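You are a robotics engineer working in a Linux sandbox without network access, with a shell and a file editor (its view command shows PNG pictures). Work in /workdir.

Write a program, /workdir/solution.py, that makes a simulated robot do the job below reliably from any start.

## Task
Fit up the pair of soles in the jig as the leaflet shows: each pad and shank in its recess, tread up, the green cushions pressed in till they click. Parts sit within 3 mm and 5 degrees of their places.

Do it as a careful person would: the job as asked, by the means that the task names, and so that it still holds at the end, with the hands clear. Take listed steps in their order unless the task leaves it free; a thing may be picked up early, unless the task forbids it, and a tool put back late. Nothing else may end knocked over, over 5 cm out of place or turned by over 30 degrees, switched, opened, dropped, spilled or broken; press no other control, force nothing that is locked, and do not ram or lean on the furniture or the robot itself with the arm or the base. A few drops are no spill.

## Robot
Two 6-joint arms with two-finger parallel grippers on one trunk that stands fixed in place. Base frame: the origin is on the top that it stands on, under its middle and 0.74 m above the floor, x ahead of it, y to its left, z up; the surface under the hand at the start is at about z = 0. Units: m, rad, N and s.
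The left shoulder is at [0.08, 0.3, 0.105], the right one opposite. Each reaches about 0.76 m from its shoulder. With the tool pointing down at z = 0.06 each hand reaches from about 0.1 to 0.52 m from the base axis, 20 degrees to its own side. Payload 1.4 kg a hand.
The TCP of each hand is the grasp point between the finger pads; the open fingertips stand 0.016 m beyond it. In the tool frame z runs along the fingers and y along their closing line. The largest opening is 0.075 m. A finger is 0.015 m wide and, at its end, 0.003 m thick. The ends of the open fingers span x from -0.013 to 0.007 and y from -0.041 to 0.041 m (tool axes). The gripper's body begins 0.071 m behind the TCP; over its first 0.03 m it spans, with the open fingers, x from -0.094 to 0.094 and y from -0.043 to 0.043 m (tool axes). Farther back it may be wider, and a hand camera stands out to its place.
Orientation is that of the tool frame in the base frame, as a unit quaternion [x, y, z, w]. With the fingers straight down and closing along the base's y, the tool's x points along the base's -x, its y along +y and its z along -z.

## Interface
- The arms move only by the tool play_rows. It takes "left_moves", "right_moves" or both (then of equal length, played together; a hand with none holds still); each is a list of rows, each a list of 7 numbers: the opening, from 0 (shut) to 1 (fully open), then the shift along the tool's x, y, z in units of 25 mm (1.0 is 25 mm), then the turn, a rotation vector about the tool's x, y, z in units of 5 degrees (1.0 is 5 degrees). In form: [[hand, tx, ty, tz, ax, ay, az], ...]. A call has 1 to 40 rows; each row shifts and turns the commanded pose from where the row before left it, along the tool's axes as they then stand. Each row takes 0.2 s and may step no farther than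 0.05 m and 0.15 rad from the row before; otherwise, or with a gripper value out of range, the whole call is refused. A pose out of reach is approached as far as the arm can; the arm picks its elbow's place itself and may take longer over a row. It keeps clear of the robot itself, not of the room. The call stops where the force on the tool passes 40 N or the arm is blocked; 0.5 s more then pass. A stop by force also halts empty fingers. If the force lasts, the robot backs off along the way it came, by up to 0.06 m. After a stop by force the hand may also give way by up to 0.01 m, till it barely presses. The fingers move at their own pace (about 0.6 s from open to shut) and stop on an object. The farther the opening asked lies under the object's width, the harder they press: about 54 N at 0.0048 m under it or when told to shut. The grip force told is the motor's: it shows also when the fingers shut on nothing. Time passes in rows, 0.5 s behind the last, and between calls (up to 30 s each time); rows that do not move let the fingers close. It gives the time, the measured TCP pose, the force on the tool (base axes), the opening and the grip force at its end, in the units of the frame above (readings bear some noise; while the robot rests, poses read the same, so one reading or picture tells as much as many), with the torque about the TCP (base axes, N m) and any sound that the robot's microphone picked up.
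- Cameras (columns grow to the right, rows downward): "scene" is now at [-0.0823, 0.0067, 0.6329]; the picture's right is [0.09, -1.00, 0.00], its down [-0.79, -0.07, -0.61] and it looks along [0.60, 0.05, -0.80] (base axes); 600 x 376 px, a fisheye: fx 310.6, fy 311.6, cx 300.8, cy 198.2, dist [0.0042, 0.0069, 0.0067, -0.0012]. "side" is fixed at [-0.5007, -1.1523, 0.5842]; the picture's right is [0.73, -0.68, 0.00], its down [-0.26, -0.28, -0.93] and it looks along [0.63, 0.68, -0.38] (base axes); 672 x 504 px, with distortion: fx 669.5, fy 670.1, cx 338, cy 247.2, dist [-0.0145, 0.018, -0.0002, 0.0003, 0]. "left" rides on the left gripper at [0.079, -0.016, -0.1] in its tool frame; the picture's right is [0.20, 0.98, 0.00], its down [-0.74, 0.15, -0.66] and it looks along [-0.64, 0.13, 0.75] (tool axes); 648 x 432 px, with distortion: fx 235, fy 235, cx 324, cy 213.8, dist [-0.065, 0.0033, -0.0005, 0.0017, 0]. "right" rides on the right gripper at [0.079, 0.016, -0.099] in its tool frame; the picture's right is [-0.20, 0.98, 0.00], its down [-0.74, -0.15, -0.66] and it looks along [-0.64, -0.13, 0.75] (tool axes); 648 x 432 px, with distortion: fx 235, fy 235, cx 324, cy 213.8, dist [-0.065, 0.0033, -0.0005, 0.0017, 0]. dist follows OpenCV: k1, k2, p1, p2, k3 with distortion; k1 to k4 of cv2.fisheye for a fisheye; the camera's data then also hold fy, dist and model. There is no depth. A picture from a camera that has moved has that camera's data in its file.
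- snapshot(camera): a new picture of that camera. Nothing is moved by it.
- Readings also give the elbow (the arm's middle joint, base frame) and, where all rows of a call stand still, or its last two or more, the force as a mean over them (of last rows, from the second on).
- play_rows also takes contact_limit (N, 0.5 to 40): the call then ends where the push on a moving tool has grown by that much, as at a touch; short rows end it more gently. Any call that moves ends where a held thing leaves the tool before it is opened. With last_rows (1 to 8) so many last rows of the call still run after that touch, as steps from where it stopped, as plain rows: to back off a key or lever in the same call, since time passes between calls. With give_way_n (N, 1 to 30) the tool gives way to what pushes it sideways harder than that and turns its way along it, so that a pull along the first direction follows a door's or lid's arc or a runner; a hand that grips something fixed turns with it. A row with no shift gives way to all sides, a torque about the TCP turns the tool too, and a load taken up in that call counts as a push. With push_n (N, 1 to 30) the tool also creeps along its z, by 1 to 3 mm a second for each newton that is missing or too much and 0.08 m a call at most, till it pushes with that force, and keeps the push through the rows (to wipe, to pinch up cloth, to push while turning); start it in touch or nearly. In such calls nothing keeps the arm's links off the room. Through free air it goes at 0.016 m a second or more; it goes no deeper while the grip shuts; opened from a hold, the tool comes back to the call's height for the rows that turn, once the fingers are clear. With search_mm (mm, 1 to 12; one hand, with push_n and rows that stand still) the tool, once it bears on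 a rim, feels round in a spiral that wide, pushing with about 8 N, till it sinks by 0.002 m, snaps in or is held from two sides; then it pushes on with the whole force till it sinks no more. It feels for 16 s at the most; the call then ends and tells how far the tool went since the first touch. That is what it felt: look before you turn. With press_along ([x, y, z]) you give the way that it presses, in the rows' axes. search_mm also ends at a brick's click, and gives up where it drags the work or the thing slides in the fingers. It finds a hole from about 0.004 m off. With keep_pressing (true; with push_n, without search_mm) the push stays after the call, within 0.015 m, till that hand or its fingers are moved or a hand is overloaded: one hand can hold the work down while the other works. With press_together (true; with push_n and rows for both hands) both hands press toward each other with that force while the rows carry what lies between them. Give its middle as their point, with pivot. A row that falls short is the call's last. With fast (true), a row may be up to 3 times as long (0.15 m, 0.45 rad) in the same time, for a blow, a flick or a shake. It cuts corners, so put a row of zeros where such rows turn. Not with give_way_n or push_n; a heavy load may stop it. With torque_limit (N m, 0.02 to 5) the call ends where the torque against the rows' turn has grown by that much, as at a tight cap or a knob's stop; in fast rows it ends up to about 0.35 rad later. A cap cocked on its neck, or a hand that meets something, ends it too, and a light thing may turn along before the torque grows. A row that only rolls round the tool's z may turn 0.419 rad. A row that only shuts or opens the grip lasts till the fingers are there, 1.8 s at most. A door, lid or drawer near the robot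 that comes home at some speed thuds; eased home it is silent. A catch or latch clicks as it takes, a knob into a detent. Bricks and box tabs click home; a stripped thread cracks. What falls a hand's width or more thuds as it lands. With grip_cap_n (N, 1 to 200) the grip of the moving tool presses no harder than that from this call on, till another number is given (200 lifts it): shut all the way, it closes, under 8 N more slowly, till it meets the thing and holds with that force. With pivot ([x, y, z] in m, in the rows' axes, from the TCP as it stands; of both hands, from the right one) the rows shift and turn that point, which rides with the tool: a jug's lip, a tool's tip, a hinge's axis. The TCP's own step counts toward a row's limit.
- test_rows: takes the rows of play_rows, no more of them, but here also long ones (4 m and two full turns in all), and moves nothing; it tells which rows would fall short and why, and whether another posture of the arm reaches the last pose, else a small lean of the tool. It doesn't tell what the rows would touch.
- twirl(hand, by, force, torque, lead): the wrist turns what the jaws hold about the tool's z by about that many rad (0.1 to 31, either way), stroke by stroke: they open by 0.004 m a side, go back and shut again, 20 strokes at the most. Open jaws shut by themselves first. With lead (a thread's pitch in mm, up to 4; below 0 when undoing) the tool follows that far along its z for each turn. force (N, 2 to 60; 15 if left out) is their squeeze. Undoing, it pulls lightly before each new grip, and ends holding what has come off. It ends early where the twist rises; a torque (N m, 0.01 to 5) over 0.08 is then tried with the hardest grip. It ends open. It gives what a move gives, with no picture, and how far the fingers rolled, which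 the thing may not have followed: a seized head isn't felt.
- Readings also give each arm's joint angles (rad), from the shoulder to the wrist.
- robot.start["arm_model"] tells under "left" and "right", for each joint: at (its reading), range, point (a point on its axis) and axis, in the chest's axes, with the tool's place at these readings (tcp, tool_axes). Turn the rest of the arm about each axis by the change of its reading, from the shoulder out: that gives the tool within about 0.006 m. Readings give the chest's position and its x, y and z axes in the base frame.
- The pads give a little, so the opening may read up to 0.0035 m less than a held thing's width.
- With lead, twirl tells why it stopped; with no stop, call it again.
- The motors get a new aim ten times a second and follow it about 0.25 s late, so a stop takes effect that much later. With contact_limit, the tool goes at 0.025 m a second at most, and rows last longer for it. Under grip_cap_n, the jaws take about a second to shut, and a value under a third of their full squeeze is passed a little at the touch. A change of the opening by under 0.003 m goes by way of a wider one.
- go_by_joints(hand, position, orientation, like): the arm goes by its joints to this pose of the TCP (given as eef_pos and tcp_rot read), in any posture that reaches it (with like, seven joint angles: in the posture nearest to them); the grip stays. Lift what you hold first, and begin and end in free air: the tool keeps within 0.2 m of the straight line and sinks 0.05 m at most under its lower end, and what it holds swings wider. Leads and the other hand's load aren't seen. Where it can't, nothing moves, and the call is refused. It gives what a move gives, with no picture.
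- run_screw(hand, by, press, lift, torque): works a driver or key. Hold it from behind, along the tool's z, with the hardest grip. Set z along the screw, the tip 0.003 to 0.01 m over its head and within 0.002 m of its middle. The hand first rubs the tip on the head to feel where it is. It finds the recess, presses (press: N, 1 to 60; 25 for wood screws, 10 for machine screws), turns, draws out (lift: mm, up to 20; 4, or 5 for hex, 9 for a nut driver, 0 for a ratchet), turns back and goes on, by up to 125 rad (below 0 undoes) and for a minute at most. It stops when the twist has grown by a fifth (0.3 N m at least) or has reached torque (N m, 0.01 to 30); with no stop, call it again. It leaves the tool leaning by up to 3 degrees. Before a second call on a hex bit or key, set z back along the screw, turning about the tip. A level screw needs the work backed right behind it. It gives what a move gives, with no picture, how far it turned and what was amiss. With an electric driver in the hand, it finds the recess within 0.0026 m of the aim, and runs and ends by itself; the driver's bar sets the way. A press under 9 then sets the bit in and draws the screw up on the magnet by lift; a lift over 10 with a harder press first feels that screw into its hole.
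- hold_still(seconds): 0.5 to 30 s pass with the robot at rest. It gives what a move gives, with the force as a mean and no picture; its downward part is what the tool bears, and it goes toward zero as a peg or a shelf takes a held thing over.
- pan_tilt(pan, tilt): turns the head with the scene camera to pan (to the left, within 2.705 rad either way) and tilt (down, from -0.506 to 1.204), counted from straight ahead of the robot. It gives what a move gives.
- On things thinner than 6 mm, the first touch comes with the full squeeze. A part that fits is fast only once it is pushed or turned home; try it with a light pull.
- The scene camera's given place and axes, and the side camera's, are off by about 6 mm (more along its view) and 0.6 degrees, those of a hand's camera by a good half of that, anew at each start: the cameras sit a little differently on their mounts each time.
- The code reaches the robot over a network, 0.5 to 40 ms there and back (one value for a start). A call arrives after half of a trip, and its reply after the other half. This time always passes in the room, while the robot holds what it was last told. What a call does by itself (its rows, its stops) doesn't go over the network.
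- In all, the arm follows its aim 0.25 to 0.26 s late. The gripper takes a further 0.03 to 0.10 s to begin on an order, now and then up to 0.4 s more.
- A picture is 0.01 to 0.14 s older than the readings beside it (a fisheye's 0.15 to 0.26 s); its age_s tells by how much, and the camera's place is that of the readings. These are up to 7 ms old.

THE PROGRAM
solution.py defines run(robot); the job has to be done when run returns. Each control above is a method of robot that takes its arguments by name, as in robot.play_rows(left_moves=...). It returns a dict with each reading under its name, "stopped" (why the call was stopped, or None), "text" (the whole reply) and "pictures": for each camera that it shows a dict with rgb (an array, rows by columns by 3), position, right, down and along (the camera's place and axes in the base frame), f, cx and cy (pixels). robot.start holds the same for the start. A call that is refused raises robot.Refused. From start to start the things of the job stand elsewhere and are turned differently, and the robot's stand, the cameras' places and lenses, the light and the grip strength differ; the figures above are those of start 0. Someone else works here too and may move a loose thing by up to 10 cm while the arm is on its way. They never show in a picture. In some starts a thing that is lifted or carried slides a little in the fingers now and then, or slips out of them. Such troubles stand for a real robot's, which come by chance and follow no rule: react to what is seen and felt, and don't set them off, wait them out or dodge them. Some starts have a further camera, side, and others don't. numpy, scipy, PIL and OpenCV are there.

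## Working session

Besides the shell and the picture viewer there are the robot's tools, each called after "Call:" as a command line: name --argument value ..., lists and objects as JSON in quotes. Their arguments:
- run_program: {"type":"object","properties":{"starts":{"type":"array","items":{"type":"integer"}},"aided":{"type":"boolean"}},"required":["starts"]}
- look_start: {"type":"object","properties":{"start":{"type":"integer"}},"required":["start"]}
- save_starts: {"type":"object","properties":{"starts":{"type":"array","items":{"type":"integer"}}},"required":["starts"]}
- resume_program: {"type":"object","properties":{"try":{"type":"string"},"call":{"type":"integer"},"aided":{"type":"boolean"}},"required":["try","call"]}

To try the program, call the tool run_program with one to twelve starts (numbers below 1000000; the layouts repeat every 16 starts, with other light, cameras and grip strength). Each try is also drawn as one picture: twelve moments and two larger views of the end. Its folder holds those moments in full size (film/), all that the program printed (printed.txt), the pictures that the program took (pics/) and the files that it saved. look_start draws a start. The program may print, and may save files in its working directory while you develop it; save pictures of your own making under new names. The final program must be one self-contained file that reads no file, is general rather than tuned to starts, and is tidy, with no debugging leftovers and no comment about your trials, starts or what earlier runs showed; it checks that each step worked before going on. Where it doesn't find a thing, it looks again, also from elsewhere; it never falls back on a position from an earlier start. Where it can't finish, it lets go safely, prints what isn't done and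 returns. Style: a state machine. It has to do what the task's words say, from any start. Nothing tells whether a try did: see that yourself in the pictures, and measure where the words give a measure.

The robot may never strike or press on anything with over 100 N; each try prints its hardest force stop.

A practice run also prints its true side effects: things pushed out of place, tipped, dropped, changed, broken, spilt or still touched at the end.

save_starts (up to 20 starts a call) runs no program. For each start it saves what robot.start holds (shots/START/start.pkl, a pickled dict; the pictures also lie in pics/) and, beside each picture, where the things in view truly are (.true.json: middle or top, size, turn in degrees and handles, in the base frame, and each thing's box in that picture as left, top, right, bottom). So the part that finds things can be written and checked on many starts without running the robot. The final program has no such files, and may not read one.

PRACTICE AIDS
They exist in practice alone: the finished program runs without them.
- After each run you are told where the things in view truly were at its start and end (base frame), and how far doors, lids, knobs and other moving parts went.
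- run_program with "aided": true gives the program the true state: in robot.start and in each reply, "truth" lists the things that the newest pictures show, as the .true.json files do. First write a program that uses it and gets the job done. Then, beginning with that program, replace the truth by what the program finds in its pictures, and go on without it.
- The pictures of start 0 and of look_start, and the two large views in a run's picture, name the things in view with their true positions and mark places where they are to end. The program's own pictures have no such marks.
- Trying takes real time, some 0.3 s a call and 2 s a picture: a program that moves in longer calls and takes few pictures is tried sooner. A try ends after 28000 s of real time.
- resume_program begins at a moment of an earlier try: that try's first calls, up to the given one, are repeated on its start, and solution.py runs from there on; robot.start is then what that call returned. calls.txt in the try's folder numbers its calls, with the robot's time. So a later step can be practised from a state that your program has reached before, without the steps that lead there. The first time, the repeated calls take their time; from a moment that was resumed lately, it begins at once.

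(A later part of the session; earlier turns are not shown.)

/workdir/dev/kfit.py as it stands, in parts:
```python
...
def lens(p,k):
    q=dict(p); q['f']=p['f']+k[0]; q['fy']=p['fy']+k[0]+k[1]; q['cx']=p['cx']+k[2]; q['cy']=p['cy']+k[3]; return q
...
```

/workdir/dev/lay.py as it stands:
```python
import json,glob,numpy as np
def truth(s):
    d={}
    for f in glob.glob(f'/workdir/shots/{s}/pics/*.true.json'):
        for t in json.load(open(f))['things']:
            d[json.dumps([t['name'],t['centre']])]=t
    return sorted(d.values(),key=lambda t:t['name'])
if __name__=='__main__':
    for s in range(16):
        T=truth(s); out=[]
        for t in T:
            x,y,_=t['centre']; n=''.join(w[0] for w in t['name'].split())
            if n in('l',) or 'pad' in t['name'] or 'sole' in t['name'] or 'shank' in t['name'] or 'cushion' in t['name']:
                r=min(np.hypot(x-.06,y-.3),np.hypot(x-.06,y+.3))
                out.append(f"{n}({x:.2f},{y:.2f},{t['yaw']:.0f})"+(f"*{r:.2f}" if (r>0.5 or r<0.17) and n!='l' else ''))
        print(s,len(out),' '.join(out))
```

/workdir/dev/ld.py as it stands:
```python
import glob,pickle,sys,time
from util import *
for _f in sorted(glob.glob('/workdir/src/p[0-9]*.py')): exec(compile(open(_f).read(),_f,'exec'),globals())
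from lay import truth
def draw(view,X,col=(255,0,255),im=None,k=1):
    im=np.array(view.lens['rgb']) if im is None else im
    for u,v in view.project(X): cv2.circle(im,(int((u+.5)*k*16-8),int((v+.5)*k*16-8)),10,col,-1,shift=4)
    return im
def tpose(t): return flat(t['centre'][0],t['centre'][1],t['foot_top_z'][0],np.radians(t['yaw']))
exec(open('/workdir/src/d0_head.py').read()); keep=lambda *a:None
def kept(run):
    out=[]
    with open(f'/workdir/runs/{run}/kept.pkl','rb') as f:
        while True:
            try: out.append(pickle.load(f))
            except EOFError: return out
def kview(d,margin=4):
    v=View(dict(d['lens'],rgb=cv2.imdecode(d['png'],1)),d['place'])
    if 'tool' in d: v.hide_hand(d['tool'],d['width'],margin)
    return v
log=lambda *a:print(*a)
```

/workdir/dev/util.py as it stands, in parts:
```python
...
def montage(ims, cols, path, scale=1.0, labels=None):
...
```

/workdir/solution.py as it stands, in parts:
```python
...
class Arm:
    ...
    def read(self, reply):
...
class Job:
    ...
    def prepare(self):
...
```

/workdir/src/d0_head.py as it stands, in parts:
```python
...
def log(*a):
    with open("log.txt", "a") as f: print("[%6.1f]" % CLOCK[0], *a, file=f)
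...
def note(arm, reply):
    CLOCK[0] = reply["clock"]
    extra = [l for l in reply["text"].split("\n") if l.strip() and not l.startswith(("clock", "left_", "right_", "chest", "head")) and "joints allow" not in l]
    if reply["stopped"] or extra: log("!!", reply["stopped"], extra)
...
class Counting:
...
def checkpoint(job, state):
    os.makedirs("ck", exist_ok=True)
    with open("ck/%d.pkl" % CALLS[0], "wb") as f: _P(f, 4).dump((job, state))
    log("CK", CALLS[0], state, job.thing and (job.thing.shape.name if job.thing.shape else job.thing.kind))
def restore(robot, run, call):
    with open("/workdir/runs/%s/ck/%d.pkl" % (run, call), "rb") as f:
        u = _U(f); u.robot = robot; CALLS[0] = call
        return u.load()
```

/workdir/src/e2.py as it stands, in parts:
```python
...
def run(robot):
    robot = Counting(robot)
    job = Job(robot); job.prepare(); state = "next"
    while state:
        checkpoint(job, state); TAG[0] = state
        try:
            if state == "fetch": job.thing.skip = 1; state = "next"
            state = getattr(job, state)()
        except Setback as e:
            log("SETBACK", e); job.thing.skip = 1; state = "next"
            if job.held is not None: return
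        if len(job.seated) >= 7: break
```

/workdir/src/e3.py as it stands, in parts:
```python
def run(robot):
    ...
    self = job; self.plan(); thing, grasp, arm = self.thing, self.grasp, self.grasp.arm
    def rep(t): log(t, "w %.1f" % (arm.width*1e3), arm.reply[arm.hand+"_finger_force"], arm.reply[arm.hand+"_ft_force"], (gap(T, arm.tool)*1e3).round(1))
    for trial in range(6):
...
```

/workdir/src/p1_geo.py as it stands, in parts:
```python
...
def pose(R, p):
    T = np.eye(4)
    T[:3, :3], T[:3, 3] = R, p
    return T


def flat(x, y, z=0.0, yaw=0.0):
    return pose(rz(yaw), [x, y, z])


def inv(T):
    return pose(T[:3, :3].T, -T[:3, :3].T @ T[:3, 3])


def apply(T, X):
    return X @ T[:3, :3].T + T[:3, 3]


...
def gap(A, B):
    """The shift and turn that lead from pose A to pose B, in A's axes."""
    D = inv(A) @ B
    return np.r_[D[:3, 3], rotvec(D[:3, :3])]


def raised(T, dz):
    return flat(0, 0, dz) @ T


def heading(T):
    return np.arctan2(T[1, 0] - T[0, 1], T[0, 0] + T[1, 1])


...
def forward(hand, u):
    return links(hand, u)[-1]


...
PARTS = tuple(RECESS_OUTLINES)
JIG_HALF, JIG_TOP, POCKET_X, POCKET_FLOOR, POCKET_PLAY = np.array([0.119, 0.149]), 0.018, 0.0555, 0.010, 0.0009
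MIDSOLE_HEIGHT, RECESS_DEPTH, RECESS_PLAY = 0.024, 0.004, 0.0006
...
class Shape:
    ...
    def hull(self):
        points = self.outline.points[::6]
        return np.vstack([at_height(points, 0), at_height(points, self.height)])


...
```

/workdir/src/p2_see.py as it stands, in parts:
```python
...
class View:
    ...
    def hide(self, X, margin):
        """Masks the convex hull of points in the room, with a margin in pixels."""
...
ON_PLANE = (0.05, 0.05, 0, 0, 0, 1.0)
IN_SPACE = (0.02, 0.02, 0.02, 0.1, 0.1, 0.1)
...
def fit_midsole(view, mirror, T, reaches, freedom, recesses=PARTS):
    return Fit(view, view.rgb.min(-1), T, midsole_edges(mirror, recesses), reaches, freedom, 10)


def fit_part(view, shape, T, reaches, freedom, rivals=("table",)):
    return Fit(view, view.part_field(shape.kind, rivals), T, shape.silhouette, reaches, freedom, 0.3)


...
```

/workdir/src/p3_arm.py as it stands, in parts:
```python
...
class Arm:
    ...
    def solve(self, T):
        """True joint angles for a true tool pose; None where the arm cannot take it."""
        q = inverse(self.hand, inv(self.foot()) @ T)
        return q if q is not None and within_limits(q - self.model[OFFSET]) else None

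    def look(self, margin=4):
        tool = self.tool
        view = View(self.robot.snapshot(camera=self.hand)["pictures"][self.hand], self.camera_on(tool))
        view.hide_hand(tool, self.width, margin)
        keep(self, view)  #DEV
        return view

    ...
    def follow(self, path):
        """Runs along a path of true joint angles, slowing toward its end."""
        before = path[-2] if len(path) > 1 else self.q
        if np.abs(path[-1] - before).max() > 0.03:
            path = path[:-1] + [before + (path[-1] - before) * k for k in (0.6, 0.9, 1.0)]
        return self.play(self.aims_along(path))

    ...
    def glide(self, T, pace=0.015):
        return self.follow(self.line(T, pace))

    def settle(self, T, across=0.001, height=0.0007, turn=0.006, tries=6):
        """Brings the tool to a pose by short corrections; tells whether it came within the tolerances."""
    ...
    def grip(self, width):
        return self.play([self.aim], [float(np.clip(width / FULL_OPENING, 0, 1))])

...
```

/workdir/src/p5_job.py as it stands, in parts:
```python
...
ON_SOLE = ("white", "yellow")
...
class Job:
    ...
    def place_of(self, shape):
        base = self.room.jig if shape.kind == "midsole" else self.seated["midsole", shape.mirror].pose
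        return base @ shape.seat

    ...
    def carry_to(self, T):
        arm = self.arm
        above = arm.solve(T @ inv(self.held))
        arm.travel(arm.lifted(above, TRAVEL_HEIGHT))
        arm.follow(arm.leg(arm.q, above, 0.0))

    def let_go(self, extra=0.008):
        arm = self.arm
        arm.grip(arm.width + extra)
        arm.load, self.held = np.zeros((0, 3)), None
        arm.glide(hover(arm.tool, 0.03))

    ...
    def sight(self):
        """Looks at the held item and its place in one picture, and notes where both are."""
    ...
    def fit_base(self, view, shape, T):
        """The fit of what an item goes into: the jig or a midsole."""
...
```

Call:
resume_program --try "006_start1" --call 66

```text
start 1: the program ran to its end; ended at 244 s after 55 calls; force stops 0; side effects: none; picture: runs/008_start1/film.png
truly, at the start (base frame, m): right midsole middle [0.37, 0.224, 0.012], turned -88.0 degrees; heel pad middle [0.17, -0.208, 0.006], turned 118.0 degrees; shank middle [0.426, 0.547, 0.005], turned -90.0 degrees; right outer pad middle [0.266, -0.386, 0.006], turned -106.0 degrees; right inner pad middle [0.15, 0.262, 0.006], turned -119.0 degrees; right toe pad middle [0.132, 0.062, 0.006], turned 14.0 degrees; left midsole middle [0.352, -0.206, 0.012], turned -91.0 degrees; heel pad middle [0.379, 0.346, 0.006], turned 100.0 degrees; shank middle [0.345, -0.446, 0.005], turned 67.0 degrees; left outer pad middle [0.526, 0.341, 0.006], turned -135.0 degrees; left inner pad middle [0.494, -0.31, 0.006], turned 67.0 degrees; left toe pad middle [0.148, -0.077, 0.006], turned -63.0 degrees; heel cushion middle [0.525, 0.408, 0.005], turned 5.0 degrees; heel cushion middle [0.241, -0.31, 0.005], turned 19.0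 degrees; leaflet middle [0.644, 0.004, 0.133], turned -91.0 degrees
truly, at the end (base frame, m): right midsole middle [0.37, 0.224, 0.012], turned -88.0 degrees; heel pad middle [0.17, -0.208, 0.006], turned 118.0 degrees; shank middle [0.426, 0.547, 0.005], turned -90.0 degrees; right outer pad middle [0.266, -0.386, 0.006], turned -106.0 degrees; right inner pad middle [0.15, 0.262, 0.006], turned -119.0 degrees; right toe pad middle [0.132, 0.062, 0.006], turned 14.0 degrees; left midsole middle [0.338, -0.213, 0.012], turned -88.0 degrees; heel pad middle [0.379, 0.346, 0.006], turned 100.0 degrees; shank middle [0.345, -0.446, 0.005], turned 67.0 degrees; left outer pad middle [0.526, 0.341, 0.006], turned -135.0 degrees; left inner pad middle [0.494, -0.31, 0.006], turned 67.0 degrees; left toe pad middle [0.148, -0.077, 0.006], turned -63.0 degrees; heel cushion middle [0.525, 0.408, 0.005], turned 5.0 degrees; heel cushion middle [0.241, -0.31, 0.005], turned 19.0 degrees; leaflet middle [0.644, 0.004, 0.133], turned -91.0 degrees
```

```bash
cd /workdir; grep -v "pic\|settle" runs/008*/log.txt
```

```text
[   0.0] plan left midsole ('right', np.float64(0.0), True, array([ 0.3706, -0.0253]))
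[ 185.6]    refit midsole 0.95 0.69 [-0.6  0.1  0.   0.  -0.   2.6]
[ 188.7] grip w 57.7 49.9 [0.9, -1.1, 4.3] [ 0.9  0.1  0.5 -2.9  1.5  6.8]
[ 190.2] lift w 57.7 50.2 [-1.1, 0.1, -4.2] [  2.5  -1.8 -37.7   4.2   4.9 -11.1]
[ 190.2]   inhand 0.93882691997592 [ 0.5  1.1  0.2  1.6 -4.7  5.5]
[ 195.6]    refit midsole 0.96 0.71 [ 0.9 -3.4  0.   0.  -0.   0.8]
[ 199.4] grip w 57.5 49.9 [1.8, -0.7, 2.7] [-0.2  0.2  0.6 -3.5 -2.5 -4.7]
[ 200.9] lift w 57.5 49.2 [-0.8, -1.1, -4.5] [  2.4  -1.1 -37.6   5.5   4.4   3.2]
[ 200.9]   inhand 0.9485288367641637 [ 0.   1.   0.5 -0.4 -4.9 17.6]
[ 205.7]    refit midsole 0.95 0.7 [ 0.7 -1.5  0.   0.   0.  24.5]
[ 208.8] grip w 57.4 50.3 [2.0, 1.4, 4.5] [-0.9 -1.2  0.1  6.1 -1.6 -6.1]
[ 210.3] lift w 57.4 49.7 [-0.6, -0.2, -4.8] [  1.5  -0.1 -37.1   2.8   9.8   2.5]
[ 210.3]   inhand 0.9456764479861578 [ 0.2 -0.1  0.  -1.3  4.3  4.3]
[ 215.3]    refit midsole 0.96 0.7 [ 0.1 -2.5  0.  -0.   0.  12.4]
[ 218.4] grip w 57.6 50.2 [0.1, -0.4, 3.3] [ 0.1  0.8  0.1 -4.8  1.3 -7.2]
[ 219.9] lift w 57.6 49.9 [-0.7, 0.3, -4.5] [  1.7  -1.4 -37.7   3.8   5.4   9. ]
[ 219.9]   inhand 0.9521172522318364 [ 0.5  0.9  0.1  1.7 -4.6  3.3]
[ 224.9]    refit midsole 0.95 0.7 [ 1.5 -3.3  0.  -0.   0.   7.8]
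[ 228.0] grip w 57.4 49.6 [1.9, -0.5, 5.6] [-0.   0.4  0.3 -3.1 -0.2 -9.2]
[ 229.5] lift w 57.4 50.0 [0.0, 1.0, -4.0] [  1.6  -1.4 -37.6   5.9   5.3   4.9]
[ 229.5]   inhand 0.9432757222343757 [ 0.2  0.4  0.3  0.8 -4.9 10.3]
[ 234.9]    refit midsole 0.96 0.7 [ 1.2 -3.6 -0.   0.   0.  16.8]
[ 238.0] grip w 57.8 50.1 [-0.5, 0.5, 3.6] [ 0.1 -0.9  0.4 -1.1 -3.9 -5.2]
[ 239.5] lift w 57.8 49.9 [0.6, 0.3, -4.5] [  1.9  -0.7 -37.6  -0.5   6.9   4. ]
[ 239.5]   inhand 0.937240893139052 [ 0.6  1.2  0.2 -2.3 -3.7  2.6]
```

```bash
cd /workdir; python - <<'EOF'
p='/workdir/src/e2.py'
s=open(p).read()
s=s.replace('''    job = Job(robot); job.prepare(); state = "next"
''','''    if RESUME: job, state = restore(robot, *RESUME); state = "plan" if state == "pick" else state
    else: job = Job(robot); job.prepare(); state = "next"
''')
open(p,'w').write(s)
EOF
cat > build.sh <<'EOF'
#!/bin/bash
# usage: build.sh TAIL [run call]   |   build.sh final
cd /workdir/src
if [ "$1" = final ]; then cat p[0-9]*.py | grep -v '#DEV' > ../solution.py
else cat p[0-9]*.py d0_head.py "$1" > ../solution.py
  if [ -n "$2" ]; then echo "RESUME = ('$2', $3)" >> ../solution.py; else echo "RESUME = None" >> ../solution.py; fi
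fi
python -c "compile(open('/workdir/solution.py').read(),'s','exec')" && wc -l ../solution.py
EOF
./build.sh e2.py 006_start1 66
```

```text
1498 ../solution.py
```

Call:
resume_program --try "006_start1" --call 66

```text
start 1: the program ran to its end; ended at 240 s after 42 calls; force stops 0; side effects: none; picture: runs/009_start1/film.png
truly, at the start (base frame, m): right midsole middle [0.37, 0.224, 0.012], turned -88.0 degrees; heel pad middle [0.17, -0.208, 0.006], turned 118.0 degrees; shank middle [0.426, 0.547, 0.005], turned -90.0 degrees; right outer pad middle [0.266, -0.386, 0.006], turned -106.0 degrees; right inner pad middle [0.15, 0.262, 0.006], turned -119.0 degrees; right toe pad middle [0.132, 0.062, 0.006], turned 14.0 degrees; left midsole middle [0.352, -0.206, 0.012], turned -91.0 degrees; heel pad middle [0.379, 0.346, 0.006], turned 100.0 degrees; shank middle [0.345, -0.446, 0.005], turned 67.0 degrees; left outer pad middle [0.526, 0.341, 0.006], turned -135.0 degrees; left inner pad middle [0.494, -0.31, 0.006], turned 67.0 degrees; left toe pad middle [0.148, -0.077, 0.006], turned -63.0 degrees; heel cushion middle [0.525, 0.408, 0.005], turned 5.0 degrees; heel cushion middle [0.241, -0.31, 0.005], turned 19.0 degrees; leaflet middle [0.644, 0.004, 0.133], turned -91.0 degrees
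truly, at the end (base frame, m): right midsole middle [0.368, 0.127, 0.03], turned -91.0 degrees; heel pad middle [0.17, -0.208, 0.006], turned 118.0 degrees; shank middle [0.426, 0.547, 0.005], turned -90.0 degrees; right outer pad middle [0.266, -0.386, 0.006], turned -106.0 degrees; right inner pad middle [0.15, 0.262, 0.006], turned -119.0 degrees; right toe pad middle [0.132, 0.062, 0.006], turned 14.0 degrees; left midsole middle [0.368, -0.026, 0.025], turned -90.0 degrees; heel pad middle [0.379, 0.346, 0.006], turned 100.0 degrees; shank middle [0.345, -0.446, 0.005], turned 67.0 degrees; left outer pad middle [0.526, 0.341, 0.006], turned -135.0 degrees; left inner pad middle [0.494, -0.31, 0.006], turned 67.0 degrees; left toe pad middle [0.148, -0.077, 0.006], turned -63.0 degrees; heel cushion middle [0.525, 0.408, 0.005], turned 5.0 degrees; heel cushion middle [0.241, -0.31, 0.005], turned 19.0 degrees; leaflet middle [0.644, 0.004, 0.133], turned -91.0 degrees; heel clamp plate middle [0.185, -0.88, 0.015], turned -90.0 degrees
```

```bash
cd /workdir; cat runs/009*/log.txt | cut -c1-150
```

```text
[   0.0] CK 66 plan left midsole
[   0.0] plan left midsole ('right', np.float64(0.0), True, array([ 0.3706, -0.0253]))
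[   0.0] CK 66 pick left midsole
[ 186.7]    pic 0 pick
[ 186.7]    refit midsole 0.96 0.69 [-0.3  0.3 -0.  -0.  -0.   1.8]
[ 188.4]    settle [-0.4  0.3  0.1  3.6  5.3  7.3]
[ 189.8]    width 57.6 of 56.8 [-0.3  0.6  0.1 -4.6  2.2 -7.5]
[ 189.8]    pic 1 pick
[ 189.8]    gripped 0.91 0.4 [-0.5 -0.2  0.   0.   0.   6.3]
[ 191.5] CK 73 place left midsole
[ 196.6]    pic 2 place
[ 196.6]    held 0.91 0.4 [-0.  -0.  -0.   0.   0.   0.8]
[ 196.6]    base 0.98 0.27 [ 0.1  0.1  1.  -0.4  0.9  1.2]
[ 196.6]    MISS [ 1.7 -0.1 14.9 -3.6 -9.2 -4.4]
[ 197.7]    settle [-1.  -1.6 -1.3 -4.2  5.2  2.6]
[ 198.4]    settle [-0.6 -0.4 -1.9  1.6  3.8  0.8]
[ 199.3]    settle [-0.4  0.3 -1.9  4.2  3.4 -3.1]
[ 200.1]    settle [ 0.6  0.6  0.1  8.4 -4.7  0.9]
[ 200.8]    settle [ 0.9  0.3  0.7  8.1 -7.4  4.8]
[ 201.5]    settle [ 0.1 -0.2  0.5  4.1 -4.5 -5.9]
[ 202.2]    settle [-0.2 -0.3 -1.   1.8 -0.9 -5.9]
[ 202.2]    pic 3 place
[ 202.2]    held 0.9 0.4 [-0.   0.  -0.  -0.   0.   0.9]
[ 202.2]    base 0.98 0.26 [ 0.5 -0.  -0.3 -0.1 -0.1 -2.3]
[ 202.2]    MISS [-0.1 -0.1  8.8  1.   1.8 -2.7]
[ 202.2]    settle [-0.1  0.1 -0.7  1.9 -1.  -2.7]
[ 204.1]    force [2.9, 2.7, 7.2]
[ 204.1]    pic 4 place
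[ 204.1]    held 0.76 0.4 [-0.2  0.2  0.   0.   0.   5.5]
[ 204.1]    base 0.98 0.25 [-0.   0.2 -0.4 -0.  -0.3 -2. ]
[ 204.1]    MISS [-0.5 -0.9  3.  -3.7  4.2 13.3]
[ 204.1] RESULT left midsole 0 [-0.5 -0.9  3.  -3.7  4.2 13.3]
[ 207.5]    pic 5 place
[ 207.5]    after 0.96 0.65 [ -0.1  -2.1   2.8 -23.   -3.4  11.6]
[ 207.5] CK 90 next left midsole
[ 207.5] CK 90 find right midsole
[ 221.0]    pic 6 find
[ 221.0]    refit midsole 0.94 0.99 [ 0.6 -4.1  0.  -0.  -0.   2.2]
[ 221.0] CK 94 plan right midsole
[ 221.0] plan right midsole ('left', np.float64(0.0), True, array([0.3701, 0.0857]))
[ 221.0] CK 94 pick right midsole
[ 227.7]    pic 7 pick
[ 227.7]    refit midsole 0.93 0.85 [ 0.1  0.3 -0.   0.  -0.   3.4]
[ 229.4]    settle [-1.2 -1.1  1.  -8.4  7.8  4.2]
[ 230.1]    settle [-1.1  0.3 -1.  -1.2  4.2  0.8]
[ 230.8]    settle [-1.2  1.3 -0.7  4.1  4.9 -2.3]
[ 231.5]    settle [ 0.9 -0.6  1.1 -5.  -0.1  1.2]
[ 232.3]    settle [ 1.  -0.2  0.8 -2.  -1.1  4.2]
[ 233.0]    settle [ 0.7  0.9  0.2  3.3 -1.1  0.7]
[ 234.4]    width 57.6 of 56.8 [-0.5  1.1  0.1 -3.5 -0.5  2.3]
[ 234.4]    pic 8 pick
[ 234.4]    gripped 0.79 0.46 [-1.5 -0.1 -0.   0.   0.  -8. ]
[ 236.0] CK 106 place right midsole
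[ 239.8] !! stopped in row 7 (left hand): the held thing left the tool; the commanded pose is now the measured one ['stopped in row 7 (left hand): the
[ 239.8] SETBACK the left arm was stopped: stopped in row 7 (left hand): the held thing left the tool; the commanded pose is now the measured one
```

```bash
cd /workdir/dev; cat > sh.py <<'EOF'
from ld import *
import glob
run=glob.glob(f'/workdir/runs/{sys.argv[1]}*')[0].split('/')[-1]
K=kept(run); idx=[int(a) for a in sys.argv[2:]]
montage([kview(K[k]).lens['rgb'] for k in idx],2 if len(idx)<=4 else 3,'/workdir/v/a.png',1.2 if len(idx)<=4 else 0.9,labels=idx)
EOF
python sh.py 009 2 4 5 8
```

```text
(no output)
```

View /workdir/v/a.png

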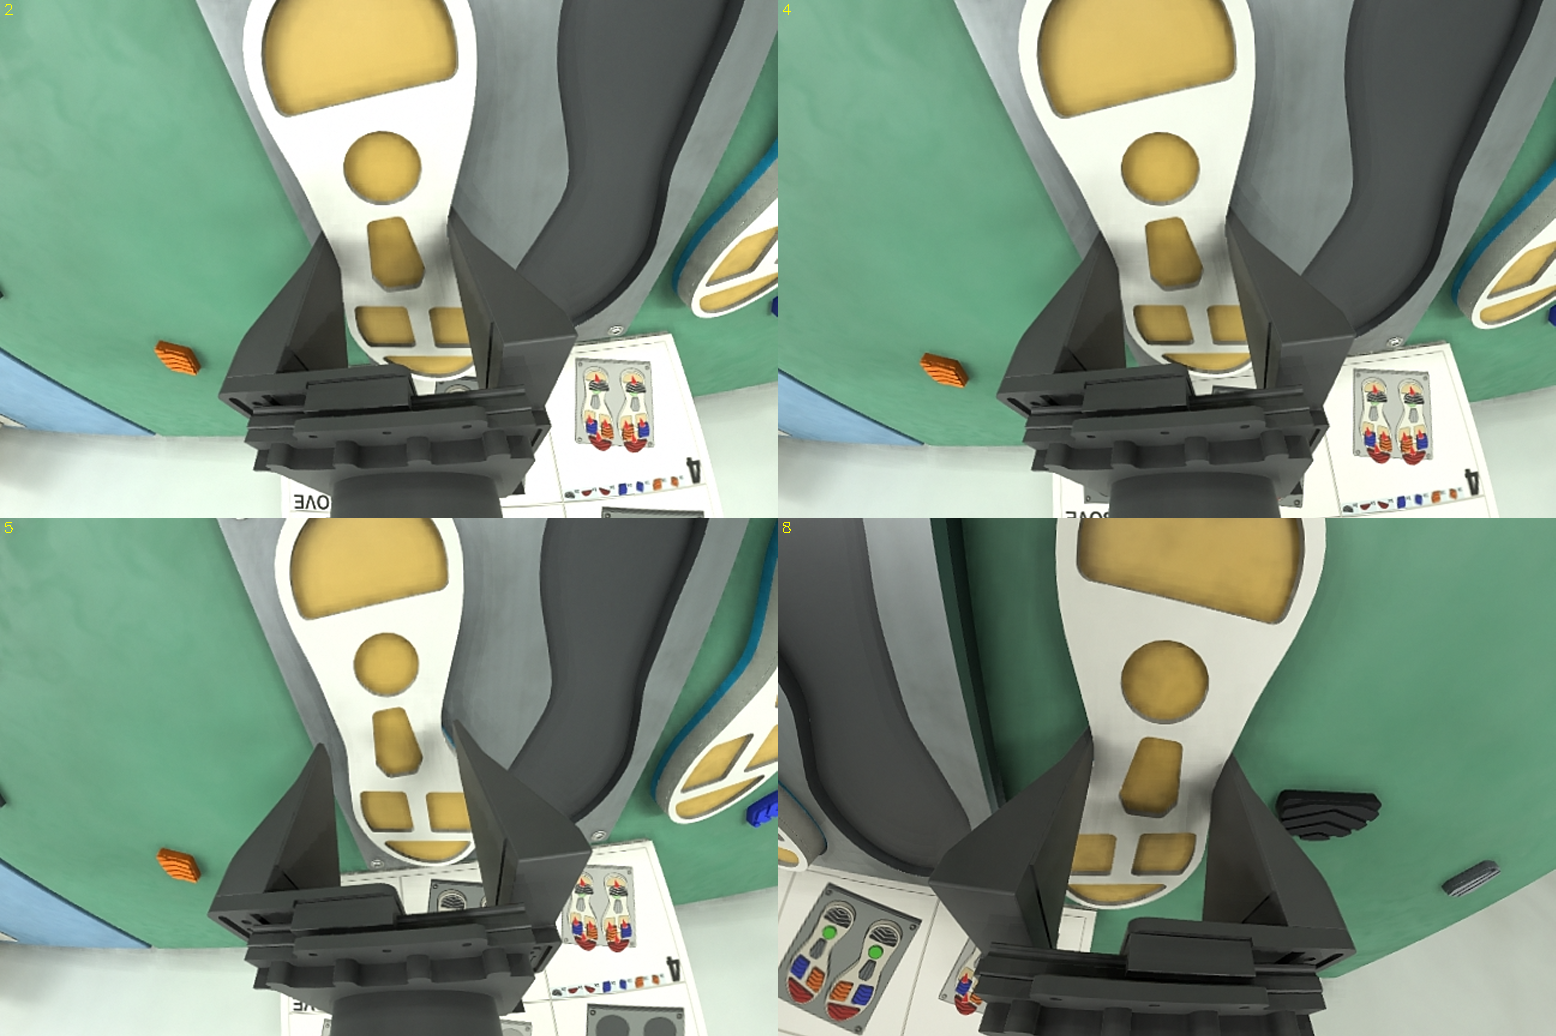

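View /workdir/runs/009_start1/film.png

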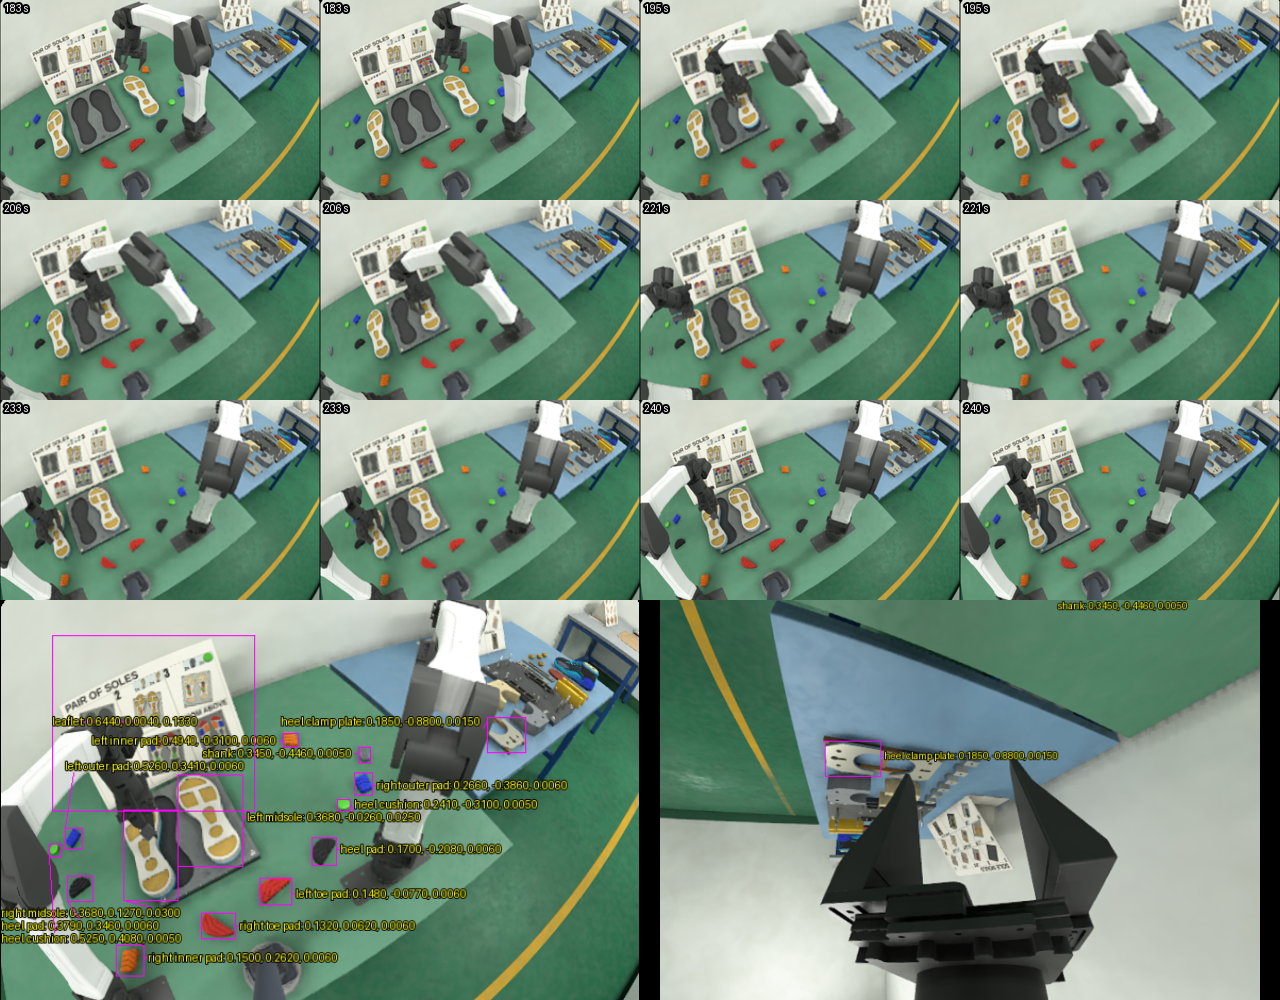

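```bash
cd /workdir; cat > src/e4.py <<'EOF'
def run(robot):
    robot = Counting(robot)
    self, state = restore(robot, *RESUME)
    arm, thing, shape = self.arm, self.thing, self.thing.shape
    depth = JIG_TOP - POCKET_FLOOR if shape.kind == "midsole" else RECESS_DEPTH
    at = lambda h, d=(0,0,0): raised(self.target, h) @ flat(d[0]/1e3, d[1]/1e3, 0, d[2]/1e3) @ inv(self.held)
    self.carry_to(raised(self.target, depth + 0.012))
    self.sight()
    for d in [(0,0,0), (2,0,0), (0,2,0), (-1.5,-1.5,10), (0,0,20)]:
        log("TRY", d)
        arm.follow([arm.solve(at(depth + h, d)) for h in (0.008, 0.004, 0.002, 0.001)])
        self.sight()
        r = robot.play_rows(**{arm.hand + "_moves": [[0,0,0,0,0,0,0]]*3}, push_n=8, search_mm=4)
        log(r["text"].split("\n")[0], r["stopped"]); note(arm, r); arm.read(r); log("aim-u", (arm.aim - arm.u)*1e3)
        self.sight()
        r = robot.play_rows(**{arm.hand + "_moves": [[0,0,0,-0.5,0,0,0]]*2}); arm.read(r); log("u", arm.u, gap(forward(arm.hand, arm.aim), forward(arm.hand, arm.u))*1e3)
        goal = forward(arm.hand, arm.u)
        r = robot.go_by_joints(hand=arm.hand, position=[float(x) for x in goal[:3,3]], orientation=[float(x) for x in Rotation.from_matrix(goal[:3,:3]).as_quat()])
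        arm.aim = arm.u.copy(); note(arm, r); arm.read(r); log("after gbj", (arm.aim - arm.u)*1e3)
EOF
./build.sh e4.py 009_start1 73
```

```text
1470 ../solution.py
```

Call:
resume_program --try "009_start1" --call 73

```text
start 1: the program ran to its end; ended at 286 s after 34 calls; force stops 0; side effects: midsole left is still touched; picture: runs/010_start1/film.png
truly, at the start (base frame, m): right midsole middle [0.37, 0.224, 0.012], turned -88.0 degrees; heel pad middle [0.17, -0.208, 0.006], turned 118.0 degrees; shank middle [0.426, 0.547, 0.005], turned -90.0 degrees; right outer pad middle [0.266, -0.386, 0.006], turned -106.0 degrees; right inner pad middle [0.15, 0.262, 0.006], turned -119.0 degrees; right toe pad middle [0.132, 0.062, 0.006], turned 14.0 degrees; left midsole middle [0.352, -0.206, 0.012], turned -91.0 degrees; heel pad middle [0.379, 0.346, 0.006], turned 100.0 degrees; shank middle [0.345, -0.446, 0.005], turned 67.0 degrees; left outer pad middle [0.526, 0.341, 0.006], turned -135.0 degrees; left inner pad middle [0.494, -0.31, 0.006], turned 67.0 degrees; left toe pad middle [0.148, -0.077, 0.006], turned -63.0 degrees; heel cushion middle [0.525, 0.408, 0.005], turned 5.0 degrees; heel cushion middle [0.241, -0.31, 0.005], turned 19.0 degrees; leaflet middle [0.644, 0.004, 0.133], turned -91.0 degrees
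truly, at the end (base frame, m): right midsole middle [0.37, 0.224, 0.012], turned -88.0 degrees; heel pad middle [0.17, -0.208, 0.006], turned 118.0 degrees; shank middle [0.426, 0.547, 0.005], turned -90.0 degrees; right outer pad middle [0.266, -0.386, 0.006], turned -106.0 degrees; right inner pad middle [0.15, 0.262, 0.006], turned -119.0 degrees; right toe pad middle [0.132, 0.062, 0.006], turned 14.0 degrees; left midsole middle [0.372, -0.028, 0.032], turned -88.0 degrees; heel pad middle [0.379, 0.346, 0.006], turned 100.0 degrees; shank middle [0.345, -0.446, 0.005], turned 67.0 degrees; left outer pad middle [0.526, 0.341, 0.006], turned -135.0 degrees; left inner pad middle [0.494, -0.31, 0.006], turned 67.0 degrees; left toe pad middle [0.148, -0.077, 0.006], turned -63.0 degrees; heel cushion middle [0.525, 0.408, 0.005], turned 5.0 degrees; heel cushion middle [0.241, -0.31, 0.005], turned 19.0 degrees; leaflet middle [0.644, 0.004, 0.133], turned -91.0 degrees
```

```bash
cd /workdir; grep -v "pic " runs/010*/log.txt | cut -c1-400; head -3 runs/009_start1/calls.txt
```

```text
[ 196.6]    held 0.9 0.4 [-0. -0. -0.  0. -0.  1.]
[ 196.6]    base 0.98 0.27 [ 0.4 -0.5  0.7 -0.6  0.7 -2. ]
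[ 196.6]    MISS [ 1.7  0.9 15.3 -1.8 -8.3  4.9]
[ 196.6] TRY (0, 0, 0)
[ 198.1]    held 0.92 0.4 [-0.  -0.  -0.  -0.  -0.   0.1]
[ 198.1]    base 0.98 0.25 [ 0.1  0.5 -0.1  0.1  0.1  3.1]
[ 198.1]    MISS [ 0.4 -1.2  5.5 -3.4 -3.  -9.3]
[ 215.8] clock: 215.8 None
[ 215.8] !! None ['the right tool went since the first touch: [-0.0003, -0.0012, -0.0023]']
[ 215.8] aim-u [  14.5105   70.5675 -100.1795   99.2819    0.2578    9.5872]
[ 215.8]    held 0.68 0.4 [-0.4  0.4  0.  -0.  -0.  14.1]
[ 215.8]    base 0.98 0.26 [-1.4 -1.7 -1.8  0.3 -1.4  6.3]
[ 215.8]    MISS [-0.1  0.1  2.3 28.6 43.7 -3.2]
[ 216.8] u [0.6845 0.5458 1.4575 1.0756 0.026  0.705 ] [ -2.7257  -5.4937  -2.7852 -38.1874 -52.0411   3.4541]
[ 217.6] after gbj [-0.1974  0.2586  1.6698  5.4858  2.8812 -0.0815]
[ 217.6] TRY (2, 0, 0)
[ 218.9]    held 0.68 0.41 [-0.  -0.  -0.   0.   0.   3.1]
[ 218.9]    base 0.98 0.26 [ 0.7  2.   2.  -0.4  1.8 -6.9]
[ 218.9]    MISS [ 0.4  0.5  4.5 12.5 -1.8 17.6]
[ 236.5] clock: 236.5 None
[ 236.5] !! None ['the right tool went since the first touch: [-0.0002, 0.0001, -0.0036]']
[ 236.5] aim-u [ -6.967   65.5386 -83.0998  97.4374  10.31   -26.1209]
[ 236.5]    held 0.48 0.41 [-0.4  0.7  0.  -0.   0.   4. ]
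[ 236.5]    base 0.98 0.25 [ 0.4 -1.4 -0.8 -0.5 -0.5 -0.4]
[ 236.5]    MISS [-1.6  1.9  0.8 62.5 16.9 16.1]
[ 237.7] u [ 0.7076  0.5574  1.4366  1.0863 -0.0229  0.7118] [ -1.7024   3.6454  -4.9044 -27.8049 -59.2208  20.4717]
[ 238.4] after gbj [ 0.867  -0.8501  3.7199 -0.0516  1.437  -0.1007]
[ 238.4] TRY (0, 2, 0)
[ 239.7]    held 0.49 0.41 [-0.4  0.7  0.  -0.  -0.   3.1]
[ 239.7]    base 0.99 0.26 [-0.3  1.1  0.6  0.   0.6  0.4]
[ 239.7]    MISS [ 0.5  2.6  8.2 10.1  1.4  4.9]
[ 242.9] clock: 242.9 stopped in row 3 (right hand): it sank and bears again, or is held from two sides; the commanded pose is now the measured one
[ 242.9] !! stopped in row 3 (right hand): it sank and bears again, or is held from two sides; the commanded pose is now the measured one ['the right tool went since the first touch: [-0.0009, -0.0002, -0.007]', 'stopped in row 3 (right hand): it sank and bears again, or is held from two sides; the commanded pose is now the measured one']
[ 242.9] aim-u [ -5.9815  47.3849 -62.8183  66.9407  11.3971  -8.2427]
[ 242.9]    held 0.75 0.41 [-0.  -0.2 -0.   0.  -0.   2.2]
[ 242.9]    base 0.98 0.26 [-0.4 -0.7 -1.   0.4 -0.7  3.9]
[ 242.9]    MISS [ 0.3  1.5  0.7 21.6 22.4  5.5]
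[ 244.0] u [0.6826 0.5727 1.3562 1.1777 0.021  0.6981] [  0.7597   1.0296 -18.4623 -15.8841 -34.2085   2.0566]
[ 244.7] after gbj [ 0.2403  0.0468 -0.5622 -7.6002  0.1189  0.0959]
[ 244.7] TRY (-1.5, -1.5, 10)
[ 246.0]    held 0.75 0.41 [-0.   0.  -0.  -0.  -0.   0.5]
[ 246.0]    base 0.99 0.25 [ 0.8  0.2  0.7 -0.2  0.7 -2.8]
[ 246.0]    MISS [ -0.8  -2.1   6.9   0.6 -11.7  10.7]
[ 263.7] clock: 263.7 None
[ 263.7] !! None ['the right tool went since the first touch: [0.0024, -0.0001, -0.0045]']
[ 263.7] aim-u [ 23.9552  38.6707 -51.2343  63.8357 -27.5051  16.7915]
[ 263.7]    held 0.82 0.41 [ 0.  -0.1  0.   0.   0.   0.1]
[ 263.7]    base 0.99 0.26 [ 1.5  2.1 -0.9  0.2 -0.6 -8.9]
[ 263.7]    MISS [-1.5  1.6  0.3 16.1 29.4  1.9]
[ 264.7] u [0.6796 0.5783 1.4139 1.1008 0.019  0.7101] [ -6.2454  -2.2765  -2.9098 -50.2784 -22.7523  11.8302]
[ 265.4] after gbj [-0.6259  0.3841  0.031  -0.2248 -3.4452  0.1408]
[ 265.4] TRY (0, 0, 20)
[ 266.8]    held 0.82 0.41 [-0.   0.  -0.  -0.   0.  -0.1]
[ 266.8]    base 0.98 0.26 [-1.9 -1.6  1.  -0.3  0.9  6.5]
[ 266.8]    MISS [ 0.7  4.1  7.4 11.1  3.8 19.2]
[ 284.4] clock: 284.4 None
[ 284.4] !! None ['the right tool went since the first touch: [-0.0007, -0.0005, -0.0005]']
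[ 284.4] aim-u [  3.762  -15.4221  55.8904 -46.7314 -11.8023  14.5779]
[ 284.4]    held 0.77 0.4 [ 0.1 -0.3  0.  -0.  -0.  -7.4]
[ 284.4]    base 0.97 0.25 [ 0.5 -0.6 -2.   0.2 -1.3  0.6]
[ 284.4]    MISS [  1.5   2.2   5.5 -20.6 -19.8  40.7]
[ 285.4] u [0.6865 0.6655 1.2436 1.2673 0.005  0.66  ] [ -3.1478   1.7949 -12.8164  12.9549  32.0429 -11.6815]
[ 286.1] after gbj [ 2.0123  0.2356  2.271  -3.8804 -2.0172 -0.0161]
1 5.8 s play_rows
2 11.7 s play_rows
3 13.0 s pan_tilt
```

```bash
cd /workdir; cat > src/e4.py <<'EOF'
def run(robot):
    robot = Counting(robot)
    self, state = restore(robot, *RESUME)
    arm, thing, shape = self.arm, self.thing, self.thing.shape
    depth = JIG_TOP - POCKET_FLOOR if shape.kind == "midsole" else RECESS_DEPTH
    at = lambda h, d=(0,0,0): raised(self.target, h) @ flat(d[0]/1e3, d[1]/1e3, 0, d[2]/1e3) @ inv(self.held)
    self.carry_to(raised(self.target, depth + 0.012))
    self.sight()
    def where(T):
        v = arm.look(); f = fit_midsole(v, shape.mirror, T, (12, 8, 5, 3, 2, 2), IN_SPACE)
        v.hide(apply(f.pose, shape.hull()), 4); b = self.fit_base(v, shape, self.room.jig)
        log("  WHERE", round(f.support, 2), round(b.support, 2), (gap(b.pose @ shape.seat, f.pose) * 1e3).round(1)); return f.pose
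    for d in [(2,0,0), (0,2.5,0), (-1.5,-2,10), (0,0,20), (0,0,0), (1,2,-15)]:
        log("TRY", d)
        arm.follow([arm.solve(at(depth + h, d)) for h in (0.008, 0.004, 0.001, -0.002)])
        T = arm.tool @ self.held
        arm.grip(arm.width + 0.003); log("  w", arm.width, arm.reply[arm.hand + "_finger_force"])
        T = where(T)
        path = [(0, 0), (3.5, 0), (0, 0), (-3.5, 0), (0, 0), (0, 5), (0, 10), (3, 9), (-3, 9), (0, 5), (0, 0), (0, -5), (0, -10), (3, -9), (-3, -9), (0, -5), (0, 0), (3.5, 0), (0,0), (-3.5, 0), (0, 0)]
        arm.follow([arm.solve(at(0.003, (x, y, 0))) for x, y in path for _ in range(2)])
        T = where(T)
        arm.glide(T @ self.grasp.tool); arm.grip(0.0)
        self.held = inv(arm.tool) @ where(T)
        arm.glide(raised(arm.tool, 0.018)); self.sight()
EOF
./build.sh e4.py 009_start1 73
```

```text
1475 ../solution.py
```

Call:
resume_program --try "009_start1" --call 73

```text
start 1: the program ran to its end; ended at 297 s after 70 calls; force stops 0; side effects: midsole left is still touched; picture: runs/011_start1/film.png
truly, at the start (base frame, m): right midsole middle [0.37, 0.224, 0.012], turned -88.0 degrees; heel pad middle [0.17, -0.208, 0.006], turned 118.0 degrees; shank middle [0.426, 0.547, 0.005], turned -90.0 degrees; right outer pad middle [0.266, -0.386, 0.006], turned -106.0 degrees; right inner pad middle [0.15, 0.262, 0.006], turned -119.0 degrees; right toe pad middle [0.132, 0.062, 0.006], turned 14.0 degrees; left midsole middle [0.352, -0.206, 0.012], turned -91.0 degrees; heel pad middle [0.379, 0.346, 0.006], turned 100.0 degrees; shank middle [0.345, -0.446, 0.005], turned 67.0 degrees; left outer pad middle [0.526, 0.341, 0.006], turned -135.0 degrees; left inner pad middle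 [0.494, -0.31, 0.006], turned 67.0 degrees; left toe pad middle [0.148, -0.077, 0.006], turned -63.0 degrees; heel cushion middle [0.525, 0.408, 0.005], turned 5.0 degrees; heel cushion middle [0.241, -0.31, 0.005], turned 19.0 degrees; leaflet middle [0.644, 0.004, 0.133], turned -91.0 degrees
truly, at the end (base frame, m): right midsole middle [0.37, 0.224, 0.012], turned -88.0 degrees; heel pad middle [0.17, -0.208, 0.006], turned 118.0 degrees; shank middle [0.426, 0.547, 0.005], turned -90.0 degrees; right outer pad middle [0.266, -0.386, 0.006], turned -106.0 degrees; right inner pad middle [0.15, 0.262, 0.006], turned -119.0 degrees; right toe pad middle [0.132, 0.062, 0.006], turned 14.0 degrees; left midsole middle [0.369, -0.027, 0.035], turned -90.0 degrees; heel pad middle [0.379, 0.346, 0.006], turned 100.0 degrees; shank middle [0.345, -0.446, 0.005], turned 67.0 degrees; left outer pad middle [0.526, 0.341, 0.006], turned -135.0 degrees; left inner pad middle [0.494, -0.31, 0.006], turned 67.0 degrees; left toe pad middle [0.148, -0.077, 0.006], turned -63.0 degrees; heel cushion middle [0.525, 0.408, 0.005], turned 5.0 degrees; heel cushion middle [0.241, -0.31, 0.005], turned 19.0 degrees; leaflet middle [0.644, 0.004, 0.133], turned -91.0 degrees
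```

```bash
cd /workdir; grep -v "pic \|held\|base" runs/011*/log.txt | cut -c1-400
```

```text
[ 196.6]    MISS [ 1.7  0.9 15.3 -1.8 -8.3  5. ]
[ 196.6] TRY (2, 0, 0)
[ 200.2]   w 0.061 0.2
[ 200.2]   WHERE 0.95 0.98 [  3.   -0.7   4.2  -3.2 -83.1  -2. ]
[ 209.8]   WHERE 0.94 0.98 [-0.6 -0.5 -0.6  2.3 -3.2  3.1]
[ 212.1]   WHERE 0.94 0.99 [-0.7 -0.3 -0.9  3.5 -0.7  2.4]
[ 213.6]    MISS [  0.9   0.3  14.7   1.7 -12.3   1.5]
[ 213.6] TRY (0, 2.5, 0)
[ 216.2]   w 0.0603 0.1
[ 216.2]   WHERE 0.95 0.98 [-0.2  0.5 -0.9  1.1 -2.3 -0.1]
[ 226.0]   WHERE 0.95 0.98 [ 0.6  1.1 -1.   1.2 -1.   1.2]
[ 228.4]   WHERE 0.93 0.98 [ 0.4  1.1 -0.7 -0.3  1.4  5.1]
[ 229.8]    MISS [  1.1  -1.6  13.3 -12.   -2.5   3.6]
[ 229.8] TRY (-1.5, -2, 10)
[ 232.9]   w 0.0612 0.0
[ 232.9]   WHERE 0.94 0.98 [  0.7  -3.4   3.9 -28.2 -42.5   7.6]
[ 242.6]   WHERE 0.94 0.98 [ 0.1 -0.3 -0.4  3.5 -1.2 -8.1]
[ 244.9]   WHERE 0.93 0.98 [ 0.   0.  -0.   5.4 -9.8  5.7]
[ 246.4]    MISS [  2.4  -0.5  13.7   5.3 -21.3   1.3]
[ 246.4] TRY (0, 0, 20)
[ 249.9]   w 0.0604 0.2
[ 249.9]   WHERE 0.95 0.98 [  2.8  -0.6   3.9  -7.4 -81.3  10. ]
[ 259.5]   WHERE 0.93 0.98 [ 0.7  1.  -1.   1.7 -1.3  0.6]
[ 261.7]   WHERE 0.92 0.98 [-0.   1.2 -0.8  0.9 -0.3  5.4]
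[ 263.2]    MISS [  2.4   0.5  12.7   0.8 -11.6  11.1]
[ 263.2] TRY (0, 0, 0)
[ 266.3]   w 0.0605 0.1
[ 266.3]   WHERE 0.95 0.98 [ 0.2 -0.1 -1.   1.4 -1.3 -3. ]
[ 275.9]   WHERE 0.94 0.97 [ 0.7  0.8 -1.3  3.   0.3 -1.9]
[ 278.1]   WHERE 0.94 0.98 [ 0.3  1.  -0.8  0.8  2.2 -1.1]
[ 279.6]    MISS [ 0.5 -1.1 14.2 -5.3  2.  -6.7]
[ 279.6] TRY (1, 2, -15)
[ 283.1]   w 0.0603 0.0
[ 283.1]   WHERE 0.94 0.98 [   5.     2.1    4.7   19.1 -103.1  -19.7]
[ 292.7]   WHERE 0.94 0.97 [-1.  -0.7 -0.7  3.4  1.   0.1]
[ 295.0]   WHERE 0.94 0.98 [-0.6 -0.2 -1.1 -0.2  0.4  7.3]
[ 296.6]    MISS [  1.7  -0.5  12.1  -0.6 -14.    2.8]
```

```bash
cd /workdir; cat > src/e2.py <<'EOF'
def place(self):
    arm, thing, shape = self.arm, self.thing, self.thing.shape
    depth = JIG_TOP - POCKET_FLOOR if shape.kind == "midsole" else RECESS_DEPTH
    at = lambda h, x=0, y=0: raised(self.target, h) @ flat(x, y) @ inv(self.held)
    self.carry_to(raised(self.target, depth + 0.012))
    self.sight()
    if shape.kind == "midsole":
        arm.follow([arm.solve(at(depth + h)) for h in (0.008, 0.004, 0.001, -0.002)])
        arm.grip(arm.width + 0.003)
        path = [(0, 0), (3.5, 0), (0, 0), (-3.5, 0), (0, 0), (0, 5), (0, 10), (3, 9), (-3, 9), (0, 5), (0, 0), (0, -5), (0, -10), (3, -9), (-3, -9), (0, -5), (0, 0), (3.5, 0), (0,0), (-3.5, 0), (0, 0)]
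        arm.follow([arm.solve(at(0.003, x/1e3, y/1e3)) for x, y in path for _ in range(2)])
    else:
      for attempt in range(8):
        arm.follow([arm.solve(at(depth + h)) for h in (0.005, 0.003, 0.002)])
        arm.settle(at(depth + 0.002), across=0.0006, height=0.0015, turn=0.01, tries=3)
        before = gap(self.target, arm.tool @ self.held)
        arm.follow([arm.solve(at(depth + h)) for h in (0.0005, -0.001, -0.003, -0.005)])
        pred = gap(self.target, arm.tool @ self.held)
        miss = self.sight()
        log("PECK", shape.name, (before * 1e3).round(1), (pred * 1e3).round(1), (miss * 1e3).round(1), arm.reply[arm.hand + "_ft_force"])
        if miss[2] < 0.5 * depth: break
    thing.pose = flat(*self.target[:2, 3], (self.place_of(shape))[2, 3], heading(self.target))
    self.let_go()
    self.loose.remove(thing); 
    view = arm.look()
    if shape.kind == "midsole":
        fit = fit_midsole(view, shape.mirror, thing.pose, (8, 5, 3, 2, 2), IN_SPACE)
        thing.pose = flat(*fit.pose[:2, 3], POCKET_FLOOR, heading(fit.pose))
    else:
        fit = fit_part(view, shape, thing.pose, (5, 3, 2, 2), ON_PLANE, ON_SOLE)
    view.hide(apply(fit.pose, shape.hull()), 4)
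    base = self.fit_base(view, shape, self.target @ inv(shape.seat))
    self.seated[shape.kind, shape.mirror] = thing
    log("AFTER", round(fit.support, 2), round(fit.seen, 2), (gap(base.pose @ shape.seat, fit.pose) * 1e3).round(1))
    return "next"
Job.place = place
def nxt(self):
    todo = [t for t in self.loose if not getattr(t, "skip", 0)]
    if not todo: return None
    self.thing = min(todo, key=lambda t: (("midsole",) + PARTS).index(t.kind)); self.thing.fails = 0
    return "find"
Job.next = nxt
def run(robot):
    robot = Counting(robot)
    if RESUME: job, state = restore(robot, *RESUME); state = "plan" if state == "pick" else state
    else: job = Job(robot); job.prepare(); state = "next"
    while state:
        checkpoint(job, state); TAG[0] = state
        try:
            if state == "fetch": job.thing.skip = 1; state = "next"
            state = getattr(job, state)()
        except Setback as e:
            log("SETBACK", e); job.thing.skip = 1; state = "next"
            if job.held is not None:
                job.held = None; job.arm.load = np.zeros((0, 3))
                if job.thing.kind == "midsole": return
        if len(job.seated) >= 9: break
EOF
./build.sh e2.py 006_start5 68
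```

```text
1508 ../solution.py
```

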